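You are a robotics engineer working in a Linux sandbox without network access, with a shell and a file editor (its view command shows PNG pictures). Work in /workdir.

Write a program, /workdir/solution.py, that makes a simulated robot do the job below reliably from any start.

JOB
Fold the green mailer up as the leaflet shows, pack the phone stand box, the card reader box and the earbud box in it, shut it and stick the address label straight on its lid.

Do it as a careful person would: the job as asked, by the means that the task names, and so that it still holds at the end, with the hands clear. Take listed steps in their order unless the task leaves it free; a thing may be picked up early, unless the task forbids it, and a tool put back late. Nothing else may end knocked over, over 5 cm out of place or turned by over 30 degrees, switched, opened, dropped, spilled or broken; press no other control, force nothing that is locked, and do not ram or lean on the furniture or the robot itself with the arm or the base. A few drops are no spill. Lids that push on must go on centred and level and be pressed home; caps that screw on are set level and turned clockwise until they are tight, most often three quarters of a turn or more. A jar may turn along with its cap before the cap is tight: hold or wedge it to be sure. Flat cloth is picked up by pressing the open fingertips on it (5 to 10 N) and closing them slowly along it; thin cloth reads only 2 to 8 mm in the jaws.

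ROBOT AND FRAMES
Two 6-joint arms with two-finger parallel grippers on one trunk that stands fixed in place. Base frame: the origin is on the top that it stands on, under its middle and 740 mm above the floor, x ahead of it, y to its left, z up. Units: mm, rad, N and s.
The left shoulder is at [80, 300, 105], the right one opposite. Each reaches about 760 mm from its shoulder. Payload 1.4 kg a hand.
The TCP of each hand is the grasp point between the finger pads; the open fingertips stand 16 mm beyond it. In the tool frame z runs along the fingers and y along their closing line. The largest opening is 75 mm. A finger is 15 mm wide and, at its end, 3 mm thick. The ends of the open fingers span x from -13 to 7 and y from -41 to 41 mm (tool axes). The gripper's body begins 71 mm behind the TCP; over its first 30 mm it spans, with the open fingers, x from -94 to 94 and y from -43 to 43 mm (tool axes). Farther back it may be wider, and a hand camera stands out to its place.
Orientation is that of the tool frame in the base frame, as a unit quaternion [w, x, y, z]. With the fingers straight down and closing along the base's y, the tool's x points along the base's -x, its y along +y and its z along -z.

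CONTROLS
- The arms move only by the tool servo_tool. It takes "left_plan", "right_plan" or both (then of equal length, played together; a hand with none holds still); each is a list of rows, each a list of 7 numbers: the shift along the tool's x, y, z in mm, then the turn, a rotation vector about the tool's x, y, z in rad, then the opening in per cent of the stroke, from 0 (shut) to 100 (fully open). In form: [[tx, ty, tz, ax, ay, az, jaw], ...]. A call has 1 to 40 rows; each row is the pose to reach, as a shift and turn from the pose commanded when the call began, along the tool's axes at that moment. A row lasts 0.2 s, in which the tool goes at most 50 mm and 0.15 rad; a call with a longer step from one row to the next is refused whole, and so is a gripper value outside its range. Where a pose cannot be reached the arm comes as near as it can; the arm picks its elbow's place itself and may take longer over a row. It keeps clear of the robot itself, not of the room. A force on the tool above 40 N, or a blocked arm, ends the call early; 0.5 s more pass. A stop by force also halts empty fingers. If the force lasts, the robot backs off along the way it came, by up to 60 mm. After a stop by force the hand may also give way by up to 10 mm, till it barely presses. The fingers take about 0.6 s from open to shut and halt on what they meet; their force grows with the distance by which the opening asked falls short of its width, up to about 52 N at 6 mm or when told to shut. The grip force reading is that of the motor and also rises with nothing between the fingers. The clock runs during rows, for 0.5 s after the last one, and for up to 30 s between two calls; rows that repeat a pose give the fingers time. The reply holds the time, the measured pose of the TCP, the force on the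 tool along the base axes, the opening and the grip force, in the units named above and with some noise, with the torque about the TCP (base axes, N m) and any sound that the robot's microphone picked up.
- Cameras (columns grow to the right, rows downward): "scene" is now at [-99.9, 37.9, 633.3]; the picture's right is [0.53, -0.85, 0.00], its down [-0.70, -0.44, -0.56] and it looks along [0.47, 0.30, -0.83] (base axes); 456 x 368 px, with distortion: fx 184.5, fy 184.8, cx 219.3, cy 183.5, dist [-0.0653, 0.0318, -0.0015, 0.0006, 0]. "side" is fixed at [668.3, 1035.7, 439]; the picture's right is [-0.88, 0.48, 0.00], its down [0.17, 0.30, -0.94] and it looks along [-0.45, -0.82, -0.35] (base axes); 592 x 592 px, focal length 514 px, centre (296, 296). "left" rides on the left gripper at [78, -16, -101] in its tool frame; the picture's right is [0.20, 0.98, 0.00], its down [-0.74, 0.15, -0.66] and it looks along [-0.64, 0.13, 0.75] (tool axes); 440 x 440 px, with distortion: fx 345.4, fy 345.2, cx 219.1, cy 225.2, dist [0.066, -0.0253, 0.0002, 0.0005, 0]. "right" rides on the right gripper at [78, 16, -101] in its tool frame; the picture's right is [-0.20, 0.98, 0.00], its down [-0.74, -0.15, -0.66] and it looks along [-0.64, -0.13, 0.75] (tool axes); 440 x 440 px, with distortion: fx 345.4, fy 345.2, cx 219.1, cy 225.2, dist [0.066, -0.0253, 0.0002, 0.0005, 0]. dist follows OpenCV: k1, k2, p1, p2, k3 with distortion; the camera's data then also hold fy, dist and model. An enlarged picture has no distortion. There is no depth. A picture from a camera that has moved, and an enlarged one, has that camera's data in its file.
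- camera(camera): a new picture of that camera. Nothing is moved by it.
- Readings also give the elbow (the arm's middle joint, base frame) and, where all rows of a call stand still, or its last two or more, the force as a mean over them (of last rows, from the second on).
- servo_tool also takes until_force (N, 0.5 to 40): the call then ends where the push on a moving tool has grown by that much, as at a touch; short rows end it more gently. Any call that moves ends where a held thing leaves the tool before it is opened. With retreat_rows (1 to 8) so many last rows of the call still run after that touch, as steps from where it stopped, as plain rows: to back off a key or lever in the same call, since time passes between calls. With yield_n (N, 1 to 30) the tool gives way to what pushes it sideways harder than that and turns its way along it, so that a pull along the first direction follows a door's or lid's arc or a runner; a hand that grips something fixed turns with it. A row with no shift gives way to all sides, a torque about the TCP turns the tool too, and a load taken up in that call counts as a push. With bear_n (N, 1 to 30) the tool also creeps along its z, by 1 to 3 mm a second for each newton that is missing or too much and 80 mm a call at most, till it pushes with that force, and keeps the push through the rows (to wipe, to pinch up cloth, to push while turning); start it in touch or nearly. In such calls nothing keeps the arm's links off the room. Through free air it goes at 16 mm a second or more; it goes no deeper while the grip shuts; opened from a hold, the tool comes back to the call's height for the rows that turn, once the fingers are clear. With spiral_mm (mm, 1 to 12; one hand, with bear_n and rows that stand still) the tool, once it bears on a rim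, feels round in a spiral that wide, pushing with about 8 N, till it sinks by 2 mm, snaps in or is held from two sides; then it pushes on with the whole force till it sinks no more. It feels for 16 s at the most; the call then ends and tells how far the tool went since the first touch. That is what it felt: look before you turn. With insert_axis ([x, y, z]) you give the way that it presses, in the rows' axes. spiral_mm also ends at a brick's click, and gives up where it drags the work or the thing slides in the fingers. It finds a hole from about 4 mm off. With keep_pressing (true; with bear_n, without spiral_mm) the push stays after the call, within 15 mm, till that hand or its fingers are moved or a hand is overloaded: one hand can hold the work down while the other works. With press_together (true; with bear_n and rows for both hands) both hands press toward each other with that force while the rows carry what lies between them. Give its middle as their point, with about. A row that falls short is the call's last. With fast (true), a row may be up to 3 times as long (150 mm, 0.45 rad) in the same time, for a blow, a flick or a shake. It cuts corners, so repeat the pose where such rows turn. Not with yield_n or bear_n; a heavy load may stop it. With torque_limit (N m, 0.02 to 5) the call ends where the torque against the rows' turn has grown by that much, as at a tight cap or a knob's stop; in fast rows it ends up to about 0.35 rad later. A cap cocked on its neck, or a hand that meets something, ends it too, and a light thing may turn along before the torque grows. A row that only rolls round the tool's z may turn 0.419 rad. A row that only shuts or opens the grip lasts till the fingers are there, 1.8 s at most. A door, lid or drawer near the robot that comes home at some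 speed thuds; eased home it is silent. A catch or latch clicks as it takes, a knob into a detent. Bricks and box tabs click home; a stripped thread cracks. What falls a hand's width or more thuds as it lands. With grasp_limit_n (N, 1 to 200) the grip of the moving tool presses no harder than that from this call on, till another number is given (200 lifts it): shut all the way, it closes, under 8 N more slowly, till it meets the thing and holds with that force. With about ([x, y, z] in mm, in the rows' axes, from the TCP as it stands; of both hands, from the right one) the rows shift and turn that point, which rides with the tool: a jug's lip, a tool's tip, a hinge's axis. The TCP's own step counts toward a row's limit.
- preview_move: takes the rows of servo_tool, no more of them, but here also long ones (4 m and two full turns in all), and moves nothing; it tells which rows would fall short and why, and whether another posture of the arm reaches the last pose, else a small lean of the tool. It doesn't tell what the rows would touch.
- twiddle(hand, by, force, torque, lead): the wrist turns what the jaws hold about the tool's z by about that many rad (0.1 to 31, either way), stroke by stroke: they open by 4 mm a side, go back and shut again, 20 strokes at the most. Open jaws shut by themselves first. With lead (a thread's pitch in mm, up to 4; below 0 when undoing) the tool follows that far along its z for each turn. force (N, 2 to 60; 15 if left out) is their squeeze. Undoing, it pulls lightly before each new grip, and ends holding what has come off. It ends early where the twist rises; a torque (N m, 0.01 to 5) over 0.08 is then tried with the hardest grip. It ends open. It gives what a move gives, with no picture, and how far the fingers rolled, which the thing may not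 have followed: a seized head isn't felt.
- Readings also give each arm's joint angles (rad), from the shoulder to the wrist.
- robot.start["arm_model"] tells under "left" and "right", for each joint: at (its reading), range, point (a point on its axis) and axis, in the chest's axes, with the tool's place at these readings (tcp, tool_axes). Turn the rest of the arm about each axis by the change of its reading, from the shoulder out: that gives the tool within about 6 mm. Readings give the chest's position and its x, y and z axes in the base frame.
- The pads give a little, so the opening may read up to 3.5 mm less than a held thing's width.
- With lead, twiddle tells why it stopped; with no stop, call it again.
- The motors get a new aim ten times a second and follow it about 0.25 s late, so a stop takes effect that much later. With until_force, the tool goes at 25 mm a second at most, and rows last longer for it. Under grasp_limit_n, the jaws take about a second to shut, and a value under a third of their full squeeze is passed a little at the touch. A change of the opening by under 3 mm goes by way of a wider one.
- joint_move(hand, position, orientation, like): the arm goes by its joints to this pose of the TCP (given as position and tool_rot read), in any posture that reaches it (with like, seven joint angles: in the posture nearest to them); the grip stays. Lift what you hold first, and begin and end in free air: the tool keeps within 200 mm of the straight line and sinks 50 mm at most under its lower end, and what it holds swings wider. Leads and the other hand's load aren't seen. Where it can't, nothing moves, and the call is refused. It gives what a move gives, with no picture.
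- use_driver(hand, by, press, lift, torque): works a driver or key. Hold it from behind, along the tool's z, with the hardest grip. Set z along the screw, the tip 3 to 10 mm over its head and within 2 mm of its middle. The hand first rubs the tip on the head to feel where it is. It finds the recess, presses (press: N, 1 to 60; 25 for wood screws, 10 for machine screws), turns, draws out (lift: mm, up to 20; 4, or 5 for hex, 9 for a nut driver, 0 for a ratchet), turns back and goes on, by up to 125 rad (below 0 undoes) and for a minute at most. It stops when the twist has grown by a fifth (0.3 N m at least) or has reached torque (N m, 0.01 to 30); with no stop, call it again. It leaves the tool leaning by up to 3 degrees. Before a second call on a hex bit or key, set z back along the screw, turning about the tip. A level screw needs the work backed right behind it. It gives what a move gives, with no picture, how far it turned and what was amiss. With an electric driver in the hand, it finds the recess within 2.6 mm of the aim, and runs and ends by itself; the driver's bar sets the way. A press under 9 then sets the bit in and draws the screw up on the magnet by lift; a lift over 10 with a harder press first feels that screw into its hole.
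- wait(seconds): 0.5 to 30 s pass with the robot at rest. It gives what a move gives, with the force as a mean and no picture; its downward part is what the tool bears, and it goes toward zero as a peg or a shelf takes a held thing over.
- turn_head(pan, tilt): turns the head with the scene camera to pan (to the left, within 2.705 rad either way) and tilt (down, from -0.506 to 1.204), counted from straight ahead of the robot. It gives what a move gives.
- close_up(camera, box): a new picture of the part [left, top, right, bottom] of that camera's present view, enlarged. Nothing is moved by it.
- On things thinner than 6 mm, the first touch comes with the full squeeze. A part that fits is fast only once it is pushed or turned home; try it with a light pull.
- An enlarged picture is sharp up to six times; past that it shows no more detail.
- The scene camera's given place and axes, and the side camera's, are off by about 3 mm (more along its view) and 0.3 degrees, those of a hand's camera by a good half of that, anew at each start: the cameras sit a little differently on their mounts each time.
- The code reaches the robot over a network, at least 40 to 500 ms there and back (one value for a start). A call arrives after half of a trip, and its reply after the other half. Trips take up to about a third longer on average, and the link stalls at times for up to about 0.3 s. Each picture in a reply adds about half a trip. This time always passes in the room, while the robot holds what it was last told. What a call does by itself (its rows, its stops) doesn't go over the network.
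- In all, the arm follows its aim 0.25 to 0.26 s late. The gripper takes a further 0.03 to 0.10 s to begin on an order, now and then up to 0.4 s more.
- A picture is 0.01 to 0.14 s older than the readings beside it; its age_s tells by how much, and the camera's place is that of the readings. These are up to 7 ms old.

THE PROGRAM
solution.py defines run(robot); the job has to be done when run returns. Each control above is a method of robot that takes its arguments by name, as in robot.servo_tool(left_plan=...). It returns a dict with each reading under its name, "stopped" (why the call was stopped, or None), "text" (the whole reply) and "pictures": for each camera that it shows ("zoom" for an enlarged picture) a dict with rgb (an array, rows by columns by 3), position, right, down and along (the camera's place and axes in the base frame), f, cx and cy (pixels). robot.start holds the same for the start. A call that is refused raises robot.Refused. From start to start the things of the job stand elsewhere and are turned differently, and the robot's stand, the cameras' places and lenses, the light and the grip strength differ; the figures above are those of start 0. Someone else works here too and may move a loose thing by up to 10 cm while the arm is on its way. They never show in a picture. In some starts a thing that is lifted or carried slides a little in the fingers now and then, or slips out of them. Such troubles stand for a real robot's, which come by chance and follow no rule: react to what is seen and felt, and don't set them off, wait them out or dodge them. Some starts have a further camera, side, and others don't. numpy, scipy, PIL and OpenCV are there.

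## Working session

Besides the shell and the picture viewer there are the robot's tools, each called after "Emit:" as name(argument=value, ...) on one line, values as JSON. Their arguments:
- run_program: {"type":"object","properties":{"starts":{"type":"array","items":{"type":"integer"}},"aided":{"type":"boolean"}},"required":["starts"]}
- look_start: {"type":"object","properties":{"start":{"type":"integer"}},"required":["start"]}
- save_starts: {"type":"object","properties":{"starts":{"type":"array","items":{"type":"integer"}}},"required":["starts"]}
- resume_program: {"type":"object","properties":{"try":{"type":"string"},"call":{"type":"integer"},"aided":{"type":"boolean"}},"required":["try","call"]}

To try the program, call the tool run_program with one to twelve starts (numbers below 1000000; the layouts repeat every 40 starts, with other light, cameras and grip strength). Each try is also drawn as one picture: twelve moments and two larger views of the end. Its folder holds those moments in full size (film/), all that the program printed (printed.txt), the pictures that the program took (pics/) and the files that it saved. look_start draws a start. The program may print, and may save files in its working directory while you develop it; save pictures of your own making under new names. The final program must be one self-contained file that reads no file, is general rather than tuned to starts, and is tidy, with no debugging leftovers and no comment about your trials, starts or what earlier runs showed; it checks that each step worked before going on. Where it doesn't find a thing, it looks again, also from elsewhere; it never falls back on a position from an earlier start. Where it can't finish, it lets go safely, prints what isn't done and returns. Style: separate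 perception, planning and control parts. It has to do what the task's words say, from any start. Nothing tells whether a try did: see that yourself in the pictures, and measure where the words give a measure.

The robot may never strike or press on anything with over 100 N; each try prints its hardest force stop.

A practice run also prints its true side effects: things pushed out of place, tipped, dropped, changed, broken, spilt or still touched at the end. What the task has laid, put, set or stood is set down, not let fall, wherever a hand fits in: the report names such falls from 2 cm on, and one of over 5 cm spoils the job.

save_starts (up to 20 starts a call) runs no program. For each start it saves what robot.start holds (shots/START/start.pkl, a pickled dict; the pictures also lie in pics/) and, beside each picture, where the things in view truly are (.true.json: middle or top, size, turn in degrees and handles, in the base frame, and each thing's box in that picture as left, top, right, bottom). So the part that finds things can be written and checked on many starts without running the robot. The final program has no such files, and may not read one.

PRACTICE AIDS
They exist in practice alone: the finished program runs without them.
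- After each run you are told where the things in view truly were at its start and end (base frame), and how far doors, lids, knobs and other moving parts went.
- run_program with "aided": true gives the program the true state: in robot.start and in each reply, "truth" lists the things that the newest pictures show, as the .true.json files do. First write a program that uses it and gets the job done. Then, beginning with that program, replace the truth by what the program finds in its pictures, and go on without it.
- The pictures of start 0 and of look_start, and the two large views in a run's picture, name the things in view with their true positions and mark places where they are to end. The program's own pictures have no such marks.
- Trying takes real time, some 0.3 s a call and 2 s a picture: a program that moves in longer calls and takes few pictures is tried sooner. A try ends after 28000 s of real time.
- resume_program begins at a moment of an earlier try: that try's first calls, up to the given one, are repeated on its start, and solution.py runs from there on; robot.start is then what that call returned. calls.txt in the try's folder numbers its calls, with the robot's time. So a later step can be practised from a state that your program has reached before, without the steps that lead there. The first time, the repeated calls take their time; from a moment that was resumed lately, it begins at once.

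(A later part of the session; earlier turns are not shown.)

```bash
cd /workdir; wc -l dev/p*.py; for s in 121 122 129 142; do echo "=== $s"; tail -n 32 runs/090_start$s/log.txt | cut -c1-220; done
```

```text
   172 dev/p0_geom.py
   363 dev/p1_see.py
   173 dev/p1_v1.py
   288 dev/p1_v2.py
   138 dev/p2_arm.py
    86 dev/p2_old.py
   227 dev/p3_ctl.py
   463 dev/p4_plan.py
   785 dev/p5_moves.py
   252 dev/p5_old.py
   286 dev/p5_v2.py
   686 dev/p5_v3.py
   198 dev/p6_v2.py
   576 dev/p6_work.py
   403 dev/p7_eyes.py
   330 dev/p7_v1.py
   425 dev/p8_job.py
    60 dev/paper.py
  5911 total
=== 121
  shut [17 -5 68] e [-4 -5 -5] f0 l0.0 w69.8 g1 [-1 -1  4] M[-2 -1] y-1 t0 back=91 lid=91 tuck=89 top-=82 inner-=97
  TRUE front=89 lid=91 tuck=89 fe+=90 top+=90 inner+=90 wing+=101 fe-=90 top-=82 wing-=100
  IN phone [ 7  3 12] y0 t0; card  [ 9 -2 29] y1 t0; earbu [ 9 -1 47] y0 t0;
  TRUE front=89 lid=91 tuck=89 fe+=90 top+=90 inner+=90 wing+=101 fe-=90 top-=82 wing-=100
  IN phone [ 7  3 12] y0 t0; card  [ 9 -2 29] y1 t0; earbu [ 9 -1 47] y0 t0;
DONE shut_lid call 840 t=1657 cpu=83 [321.  23.] -20 front=90 back=89 lid=93 tuck=92 fe+=90 be+=90 outer+=89 top+=88 inner+=92 wing+=103 fe-=88 be-=88 outer-=89 top-=88 inner-=92 wing-=101
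   label believed [  54.  489. -112.] true (array([ 56., 488.,  75.]), 68.0, 0)
PLAN left 1.6 b-141 d74 -> b12 d35 hold [ -0. -15.]b135 d51
  take [-394  309   96] e [ 0 -1  2] f0 l0.0 w0.0 g52 [ 5  6 14] M[ 0 -2] y-1 t0 lid=91 tuck=89 wing+=101 top-=82
  peel [-402  312  129] e [-6  2 -5] f0 l0.0 w0.0 g53 [ -3   1 -20] M[ 0 -2] y-1 t0 lid=91 tuck=89 wing+=101 top-=82
  peel [-394  298  176] e [  5 -12  -9] f0 l0.0 w0.0 g52 [  0   2 -27] M[ 0 -2] y-1 t0 lid=91 tuck=89 wing+=101 top-=82
   see137 scene True 159/172 err [1 2] 0.6 t0 0.5s
  lay [-12  51 138] e [  1   1 -34] f0 l0.0 w0.1 g52 [ 3 -5  0] M[-1 -7] y2 t0 lid=91 tuck=89 wing+=101
  lay [-21  50 128] e [0 0 1] f0 l0.0 w0.1 g52 [ 3 -4  1] M[-1 -7] y2 t0 lid=91 tuck=89 wing+=101
  lay [-27  50 118] e [-1  0  1] f0 l0.0 w0.1 g52 [ 1 -1  2] M[-1 -7] y2 t0 lid=91 tuck=89 wing+=101
  lay [-31  50 102] e [0 0 0] f0 l0.0 w0.1 g52 [0 1 3] M[-1 -7] y2 t0 lid=91 tuck=89 wing+=101
  lay [-34  51  83] e [-2  1  1] f0 l0.0 w0.1 g52 [0 1 4] M[-1 -7] y2 t0 lid=91 tuck=89 wing+=101
  feel -3.6
  down [  1 -15  68] e [ 1  0 -5] f0 l0.0 w0.0 g35 [6 4 7] M[-1 -7] y2 t0 lid=91 tuck=88 wing+=101 wing-=100
  open [-33  51  86] e [-1  1  0] f0 l0.0 w9.9 g0 [ 0  0 -4] M[-2 -8] y2 t0 lid=91 tuck=89 wing+=101 wing-=100
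  off [-54  45 101] e [ 1 -1 -1] f0 l0.0 w9.9 g0 [ 2  1 -3] M[-2 -8] y2 t0 lid=91 tuck=89 wing+=101 top-=82 inner-=97 wing-=100
  off [-72  42 133] e [ 0  1 -2] f0 l0.0 w9.9 g0 [ 1  1 -3] M[-2 -8] y2 t0 lid=91 tuck=89 top-=82 inner-=97 wing-=100
PLAN left 0.2 b-72 d77 -> b-72 d77 
   see138 left False 159/172 err [4 7] -2.4 t0 1.3s
   see139 scene True 70/105 err [1 2] 0.0 t0 1.6s
  feel -3.3
  TRUE lid=91 be+=90 outer+=90 top+=89 inner+=90 wing+=101 fe-=90 top-=82 inner-=98 wing-=100
  IN phone [ 7  3 12] y0 t0; card  [ 9  0 29] y0 t0; earbu [ 8  1 47] y0 t0; addre [ 4 77 73] y-35 t8;
DONE stick_label call 891 t=1765 cpu=89 [319.  19.] -18 front=90 back=89 lid=93 tuck=92 fe+=90 be+=90 outer+=89 top+=88 inner+=92 wing+=103 fe-=88 be-=88 outer-=89 top-=88 inner-=92 wing-=101
  TRUE lid=91 be+=90 outer+=90 top+=89 inner+=90 wing+=101 fe-=90 top-=82 inner-=98 wing-=100
  IN phone [ 7  3 12] y0 t0; card  [ 9  0 29] y0 t0; earbu [ 8  1 47] y0 t0; addre [ 4 77 73] y-35 t8;
DONE stand_clear call 894 t=1766 cpu=89 [319.  19.] -18 front=90 back=89 lid=93 tuck=92 fe+=90 be+=90 outer+=89 top+=88 inner+=92 wing+=103 fe-=88 be-=88 outer-=89 top-=88 inner-=92 wing-=101
=== 122
  lay [-31  51 104] e [1 1 2] f0 l0.0 w0.3 g54 [1 2 3] M[-2 -3] y-0 t0 lid=91 tuck=89 top+=92 inner+=87 wing+=101
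  lay [-33  51  82] e [0 1 0] f0 l0.0 w0.3 g54 [0 0 3] M[-2 -3] y-0 t0 lid=91 tuck=89 top+=92 inner+=87 wing+=101
  feel -3.3
  down [32 14 65] e [ 2 -3 -6] f0 l0.0 w0.3 g46 [-1 -1  2] M[-2 -3] y-0 t0 lid=91 tuck=89 top+=92 inner+=87 wing+=101
  open [-32  51  88] e [0 1 2] f0 l0.0 w10.0 g0 [ 1  0 -4] M[-2 -2] y-0 t0 lid=91 tuck=89 top+=92 inner+=87 wing+=101
  off [-54  45 102] e [0 0 0] f0 l0.0 w10.0 g0 [ 2  0 -5] M[-19  -7] y9 t0 lid=91 tuck=89 top+=92 inner+=87 wing+=101
  off [-71  41 135] e [1 0 0] f0 l0.0 w10.0 g0 [ 1  1 -4] M[-20  -7] y9 t0 lid=91 tuck=89 top+=92 inner+=87 wing+=101 top-=91 wing-=99
PLAN left 0.2 b-72 d77 -> b-72 d77 
   see179 left False 127/130 err [21 -1] -9.0 t0 0.8s
   see180 scene True 78/111 err [2 2] -0.2 t0 1.0s
stick_label: the mailer has moved
  at call 1081
   see181 scene True 96/112 err [2 1] -0.1 t0 0.1s
   see182 scene True 104/130 err [2 1] -0.1 t0 0.4s
PLAN left 0.2 b-72 d77 -> b-72 d77 
   see183 left True 69/83 err [3 1] -0.1 t0 0.1s
  feel -4.1
stick_label: the lid did not stay shut
  at call 1098
   see184 scene True 79/104 err [2 1] -0.1 t0 0.3s lid=71~3(91) tuck=64~6(89)
   see185 scene True 79/104 err [2 1] -0.1 t0 0.3s lid=71~3(91) tuck=64~6(89)
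Traceback (most recent call last):
  File "solution.py", line 915, in turn_head
    return self.whole_view()
           ~~~~~~~~~~~~~~~^^
  File "solution.py", line 918, in whole_view
    self.head = self.arms.take(self.robot.camera(camera="scene"))["pictures"]["scene"]
                               ~~~~~~~~~~~~~~~~~^^^^^^^^^^^^^^^^
  File "solution.py", line 3606, in f
    if s.t>2330: raise TimeoutError('cap')
                 ^^^^^^^^^^^^^^^^^^^^^^^^^
TimeoutError: cap
=== 129
   see129 scene True 90/100 err [3 2] 0.3 t0 0.0s lid=72~3(91) tuck=64~6(89) inner-=92~6(100)
   see130 scene True 90/99 err [3 2] 0.3 t0 0.0s lid=72~3(91) tuck=64~6(89) inner-=92~6(100)
stick_label: the label was not found
  at call 957
   see131 scene True 91/101 err [3 2] 0.4 t0 0.1s
   see132 scene True 89/100 err [3 2] 0.4 t0 0.0s
stick_label: the label was not found
  at call 1017
   see133 scene True 90/102 err [3 1] 0.3 t0 0.3s lid=72~3(91) tuck=64~6(89) inner-=92~6(100)
   see134 scene True 89/107 err [3 1] 0.4 t0 0.1s lid=72~2(91) tuck=64~6(89) inner-=92~6(100)
stick_label: right hand out of reach, approached as far as the arm can: row 8 (row 8: the arm would meet the other arm; short by 9.0 mm and 0.017 rad)
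  at call 1065
   see135 scene True 90/102 err [3 1] 0.6 t0 0.7s lid=72~3(91) tuck=64~6(89) inner-=92~6(100)
   see136 scene True 89/102 err [3 1] 0.5 t0 0.1s lid=72~3(91) tuck=64~6(89) inner-=92~6(100)
stick_label: the label was not found
  at call 1125
   see137 scene True 90/100 err [3 2] 0.6 t0 0.1s lid=72~3(91) tuck=64~6(89) inner-=92~6(100)
   see138 scene True 90/100 err [3 2] 0.5 t0 0.0s lid=73~3(91) tuck=64~6(89) inner-=92~6(100)
stick_label: the label was not found
  at call 1185
  TRUE front=89 lid=91 tuck=89 fe+=90 outer+=90 top+=91 inner+=88 wing+=100 fe-=90 top-=79
  IN phone [ 7  2 12] y0 t0; card  [ 6  0 29] y0 t0; earbu [ 7  3 47] y0 t0;
Traceback (most recent call last):
  File "solution.py", line 3734, in main
    for f,*a in steps: c.do(f.__name__+''.join('_'+x.replace(' box','') for x in a if isinstance(x,str)),f,*a,tries=7)
                       ~~~~^^^^^^^^^^^^^^^^^^^^^^^^^^^^^^^^^^^^^^^^^^^^^^^^^^^^^^^^^^^^^^^^^^^^^^^^^^^^^^^^^^^^^^^^^^^
  File "solution.py", line 3663, in do
    try: s.attempt(f,*a,tries=tries)
         ~~~~~~~~~^^^^^^^^^^^^^^^^^^
  File "solution.py", line 3161, in attempt
    raise Trouble(f"{step.__name__} failed")
<run_path>.Trouble: stick_label failed
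=== 142
  at call 1017
   see142 scene True 84/108 err [5 0] 0.0 t0 0.1s
   see143 scene True 164/197 err [5 0] -0.0 t0 0.6s
   label believed [154. 530. -33.] true (array([150., 533.,  76.]), 58.0, 0)
PLAN left 1.0 b-103 d78 -> b-0 d36 hold [ -0. -15.]b131 d64
  take [-300  424   92] e [ -6 -12  -2] f0 l0.0 w0.0 g43 [0 5 1] M[-5 -2] y0 t0 lid=91 tuck=89 top+=85 wing+=99 top-=86 wing-=100
  peel [-298  429  131] e [-3 -5 -3] f0 l0.0 w0.0 g43 [1 4 2] M[-5 -2] y0 t0 lid=91 tuck=89 top+=85 wing+=99 top-=86 wing-=100
  peel [-297  427  181] e [-1 -4 -4] f0 l0.0 w0.0 g43 [0 2 3] M[-5 -2] y0 t0 lid=91 tuck=89 top+=85 wing+=99 top-=86 wing-=100
   see144 scene True 168/199 err [5 1] -0.1 t0 0.5s
  lay [-11  49 139] e [  1  -1 -33] f0 l0.0 w0.0 g43 [1 0 2] M[-5 -2] y0 t0 lid=91 tuck=89 top+=85 wing+=99
  lay [-21  50 127] e [1 0 0] f0 l0.0 w0.0 g43 [ 3 -2  1] M[-5 -2] y0 t0 lid=91 tuck=89 top+=85 wing+=99
  lay [-26  49 117] e [ 1 -1  0] f0 l0.0 w0.0 g43 [ 3 -2  1] M[-5 -2] y0 t0 lid=91 tuck=89 top+=85 wing+=99
  lay [-30  49 103] e [ 1 -1  1] f0 l0.0 w0.0 g42 [-1  6 -2] M[-5 -2] y0 t0 lid=91 tuck=89 top+=85 wing+=99
  lay [-32  50  84] e [1 0 1] f0 l0.0 w0.0 g44 [0 1 2] M[-5 -2] y0 t0 lid=91 tuck=89 top+=85 wing+=99
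  feel -3.0
  down [  0 -15  67] e [ 1  0 -5] f0 l0.0 w0.0 g42 [-2 -4  3] M[-5 -2] y0 t0 lid=91 tuck=89 top+=85 wing+=99 top-=86 wing-=100
  open [-33  51  85] e [ 0  1 -1] f0 l0.0 w10.2 g0 [ 2  1 -4] M[-5 -2] y0 t0 lid=91 tuck=89 top+=85 wing+=99 top-=86 wing-=100
  off [-55  50 102] e [ 0  0 -1] f0 l0.0 w10.2 g0 [ 1  0 -3] M[-5 -2] y0 t0 lid=91 tuck=89 top+=85 top-=86 wing-=100
  off [-72  51 134] e [ 0  1 -1] f0 l0.0 w10.2 g0 [ 2  1 -3] M[-5 -2] y0 t0 lid=91 tuck=89 top-=86 wing-=100
stick_label: the label is not seen on the lid
  at call 1079
   see145 scene True 93/109 err [5 1] -0.0 t0 0.1s
Traceback (most recent call last):
  File "solution.py", line 2484, in play
    why = self.send({hand: each[:40] for hand, each in rows.items()}, **options)
  File "solution.py", line 2510, in send
    reply = self.take(self.robot.servo_tool(**plans, **options))
                      ~~~~~~~~~~~~~~~~~~~~~^^^^^^^^^^^^^^^^^^^^
  File "solution.py", line 3606, in f
    if s.t>2330: raise TimeoutError('cap')
                 ^^^^^^^^^^^^^^^^^^^^^^^^^
TimeoutError: cap
```

```bash
cd /workdir; grep -n "def " dev/p6_work.py; sed -n '/def take_label/,$p' dev/p6_work.py; sed -n '/def stick_label/,$p' dev/p8_job.py
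```

```text
14:    def __init__(self, arms, eyes):
23:    def refresh(self):
26:    def expect(self, *args, **more):
30:    def glance(self, hand):
42:    def balls(self, hand):
46:    def check(self, why):
50:    def way(self, hand, start, goal, openings, solids, balls, load=None):
60:    def travel(self, *orders):
64:    def try_travel(self, *orders):
82:    def pass_along(self, hand, way):
99:    def leg(self, hand, station):
102:    def legs_aside(self, hand, balls):
112:    def make_way(self, hand, balls):
115:    def passage(self, leg):
120:    def prepare(self, plan, force=PRESS):
132:    def goal(self, station, force=NO_FORCE, opening=None):
135:    def hold(self, hand, stations, force=PRESS):
148:    def let_go(self):
155:    def take_hold(self, hand, astride, grip, what):
166:    def come_free(self):
177:    def try_step(self, hand, goals, **options):
184:    def step(self, hand, goals, **options):
187:    def follow(self, hand, stations, most=18.0):
212:    def trace(self, hand, station, effort, lag):
215:    def press(self, hand, T, force, spot=(1, 0, TIP)):
224:    def transfer(self, plan, name):
238:        def still_held():
261:    def find_again(self, hand, name):
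271:    def draw_along(self, hand, poses, force):
279:    def drag(self, plan, name):
287:    def drag_blank(self, plan):
292:    def take_wall(self, plan):
299:    def free_wall(self, plan, grip, off, above):
304:    def carry(self, hand, stations):
308:    def slide(self, plan):
320:    def bend_front(self, plan, seconds):
332:    def crease_back(self, plan, seconds):
352:    def pinch(self, plan, name, wanted):
369:        def rolled(angle, width, opening=None, share=1.0, press=PRESS):
375:        def holds(goals, squeeze, **options):
401:    def fold(self, plan, seconds, name, rest):
417:    def lean_lid(self, plan):
427:    def bend_tuck(self, plan, seconds):
442:    def tuck_in(self, plan, seconds):
462:    def take_label(self, plan):
488:    def lay_label(self, plan):
513:    def dab(self, plan):
524:    def seat_tabs(self, hand, T):
528:        def clicked(effort, opening, squeeze=200, hold=7):
533:        def shut_home(squeeze):
553:    def roll(self, plan, tag):
    def take_label(self, plan):
        """Peels the label off the feeder."""
        hand, arm, source = plan.hand, self.arms[plan.hand], self.room.place @ label_source(self.room)
        self.prepare(Plan(0, hand, plan.stations))
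        self.eyes.fit(self.eyes.hand_view(hand), "label")
        self.refresh()
        for station in plan.stations[:5]:
            station.pose = label_source(self.room) @ inv(source) @ self.room.place @ station.pose
        above, under, take, peeling, peeled = plan.stations[:5]
        self.step(hand, [self.goal(above)])
        self.arms.settle([hand])
        self.step(hand, [self.goal(under)], step=10)
        self.arms.settle([hand])
        self.step(hand, [self.goal(take, opening=16), self.goal(take)], step=3, hold=3, grasp_limit_n=200)
        self.trace(hand, take, 0, 0)
        self.step(hand, [self.goal(peeling)], step=3, hold=2)
        self.trace(hand, peeling, 0, 0)
        if apply(arm.aim, (0, 0, TIP))[2] - arm.tip[2] > 8:
            clear = shift(35 * source[:3, 1] + 5 * EZ) @ self.goal(take).pose
            self.step(hand, [self.goal(take), Goal(opening=12)], step=5, hold=3)
            self.step(hand, [Goal(clear)], step=5)
            raise Trouble("the label did not come off")
        self.step(hand, [self.goal(peeled)], step=8)
        self.trace(hand, peeled, 0, 0)
        self.peeled = plan

    def lay_label(self, plan):
        """Lays the label on the lid, and draws the finger from under it while the other hand holds it down."""
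        hand, arm, (over, *laying, loose, drawn, off) = plan.hand, self.arms[plan.hand], plan.stations[5:]
        leg = self.leg(hand, over)
        load = apply(inv(plan.stations[2].pose) @ label_source(self.room), [(x, y, z) for x, y in rectangle(110, 102) for z in (0, -50)])
        self.make_way(other(hand), [self.room.sweep(hand, [over, *laying]), self.passage(leg) + [0, 0, 0, 50]])
        way = self.way(hand, arm.true_q, leg[1], (0, 0), self.room.solids(self.angles), [self.balls(other(hand))], load)
        if not way:
            raise Trouble("there is no free way for the label")
        self.check(self.arms.play({hand: way}))
        self.step(hand, [self.goal(laying[0])])
        self.arms.settle([hand])
        self.trace(hand, over, 0, 0)
        self.peeled, self.carrier = None, hand
        for station in laying[1:]:
            self.step(hand, [self.goal(station)], step=5)
            self.trace(hand, station, 0, 0)
        self.travel([self.leg(other(hand), plan.holder[-1])])
        self.hold(other(hand), plan.holder, 10)
        for station in (loose, drawn, off):
            self.step(hand, [self.goal(station)], step=5)
            self.trace(hand, station, 0, 0)
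        self.carrier = None
        self.let_go()

    def dab(self, plan):
        """Presses down at one station after the other."""
        hand, (above, *spots) = plan.hand, plan.stations
        self.prepare(plan)
        self.glance(hand)
        place = self.press(hand, self.room.place @ spots[0].pose, 16) @ inv(spots[0].pose)
        goals = [Goal(shift(10 * EZ) @ place @ spots[0].pose)]
        for T in (place @ spot.pose for spot in spots[1:]):
            goals += [Goal(shift(10 * EZ) @ T), Goal(shift(4 * EZ) @ T), Goal(T), *[Goal(T, force=-14 * EZ)] * 4, Goal(T), Goal(shift(10 * EZ) @ T)]
        self.step(hand, goals + [Goal(shift(50 * EZ) @ T)], step=12)

    def seat_tabs(self, hand, T):
        """Presses a rolled wall down with the palm. The fingers hold it shut as lightly as they can, since their friction stalls it."""
        arm, clicks = self.arms[hand], self.arms.clicks

        def clicked(effort, opening, squeeze=200, hold=7):
            self.try_step(hand, [Goal(T, opening, -effort * EZ, PALM)], step=3, hold=hold, grasp_limit_n=squeeze)
            self.trace(hand, Station((inv(self.room.place) @ T)[None], 0, {}, tag="squeeze"), effort, squeeze)
            return self.arms.clicks > clicks

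        def shut_home(squeeze):
            """Tabs that drag on the floor need more squeeze to get over their slots."""
            return any(arm.opening > 10.2 and clicked(0, 0, squeeze + more) for more in (0, 2, 4, 7, 11))

        for force, squeeze in ((28, 5), (31, 4), (31, 5), (32, 4), (33, 6), (33, 4)):
            effort = 14.0
            if clicked(effort, 17, hold=1):
                return True
            for count in range(8):
                if clicked(effort, 0, squeeze) or (count == 0 and shut_home(squeeze)):
                    return True
                if count == 1:
                    self.let_go()
                elif arm.force[2] > force - 2 and count > 1:
                    break
                effort += np.clip(1.5 * (force - arm.force[2]), 4, 12)
            if clicked(effort + 3, 0, squeeze - 1, 25) or clicked(effort + 3, 20):
                return True
        return False

    def roll(self, plan, tag):
        """Rolls an inner wall over and down. Tells whether its tabs clicked."""
        hand, (*rolling, squeeze, loose, off) = plan.hand, plan.stations
        self.prepare(plan)
        past_wing = 88 if self.angles["top" + tag] + self.angles["inner" + tag] > SOFT else 75
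        raised = next(i for i, station in enumerate(rolling) if i > 1 and station.angles["outer" + tag] > past_wing) + 1
        self.follow(hand, rolling[:raised], 5)
        if not self.holding:
            down = plan.holder[0]
            self.holding = down.press
            self.check(self.arms.move({self.holder: [self.goal(down, -share * down.press * EZ, 0) for share in (0.5, 1)]}, step=5, turn=0.06, hold=2))
            self.trace(self.holder, down, 0, 0)
        self.follow(hand, rolling[raised:], 12)
        self.step(hand, [self.goal(squeeze), Goal(opening=0)], step=4, hold=3, grasp_limit_n=14)
        self.trace(hand, squeeze, 0, 0)
        doubled = 4 < self.arms[hand].opening < 22 and gap(self.arms[hand].pose, self.goal(squeeze).pose)[0] < 25
        locked = doubled and self.seat_tabs(hand, shift(-12 * EZ) @ self.goal(squeeze).pose)
        self.step(hand, [Goal(opening=loose.opening), self.goal(loose)], hold=1, grasp_limit_n=200)
        self.step(hand, [self.goal(off)])
        self.let_go()
        shape = side_at(self.angles, tag, *((90, 180) if locked else (60, 100)))
        self.expect({name: angle for name, angle in shape.items() if name[-1] == tag and "wing" not in name}, 2 if locked else 25, slip=6)
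        self.expect({name: max(self.angles[name], 84 if locked else 70) for name in ("front", "back")}, 4 if locked else 10)
        return locked
    def stick_label(self):
        """Takes the label from the feeder to the lid and presses it on, which also presses the lid home."""
        on_lid = flat_pose(*LABEL_SPOT, np.pi / 2, face("lid", SHUT, (-190, 0))[0][2])
        if self.peeled or not (self.failures and self.shows("label", on_lid, HANDS[0])):
            if not self.peeled:
                self.locate("label")
                self.take_label(self.planned(plan_label(self.room, self.angles)))
            plan = self.peeled
            self.look()
            self.lay_label(plan)
            if not self.shows("label", on_lid, other(plan.hand)):
                raise Trouble("the label is not seen on the lid")
        plan = self.planned(plan_dab(self.room, self.angles))
        self.dab(plan)
        self.confirm_shut(84)

    def stand_clear(self):
        self.unblock(apply(self.room.place, 40 * EZ), 190)

    def stages(self):
        """What has to be done, each with its steps."""
        ears = [(self.turn_ear, f"{wall} ear{tag}") for tag in "-+" for wall in ("front", "back")]
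        sides = [(step, tag) for tag in "-+" for step in (self.raise_side, self.lock_side)]
        return {
            "finding the things": [(self.survey,)],
            "folding the mailer up": [(self.lift, "front", 45), (self.settle_in,), (self.lift, "inner-", 20), (self.lift, "inner+", 20),
                                      (self.stand_front,), (self.lift_back,), (self.stand_back,), *ears, *sides,
                                      (self.turn_wing, "wing+"), (self.turn_wing, "wing-")],
            "packing the boxes": [(self.pack, name) for name in ITEMS],
            "shutting the lid": [(self.crease_tuck,), (self.shut_lid,)],
            "sticking the label on": [(self.stick_label,)],
            "taking the hands clear": [(self.stand_clear,)]}


def run(robot):
    job = Job(robot)
    stages = job.stages()
    try:
        for stage, steps in list(stages.items()):
            for step in steps:
                job.attempt(*step)
            del stages[stage]
    except Trouble:
        print("Not done:", ", ".join(stages))
    else:
        print("The mailer is folded, packed, shut and labelled.")
```

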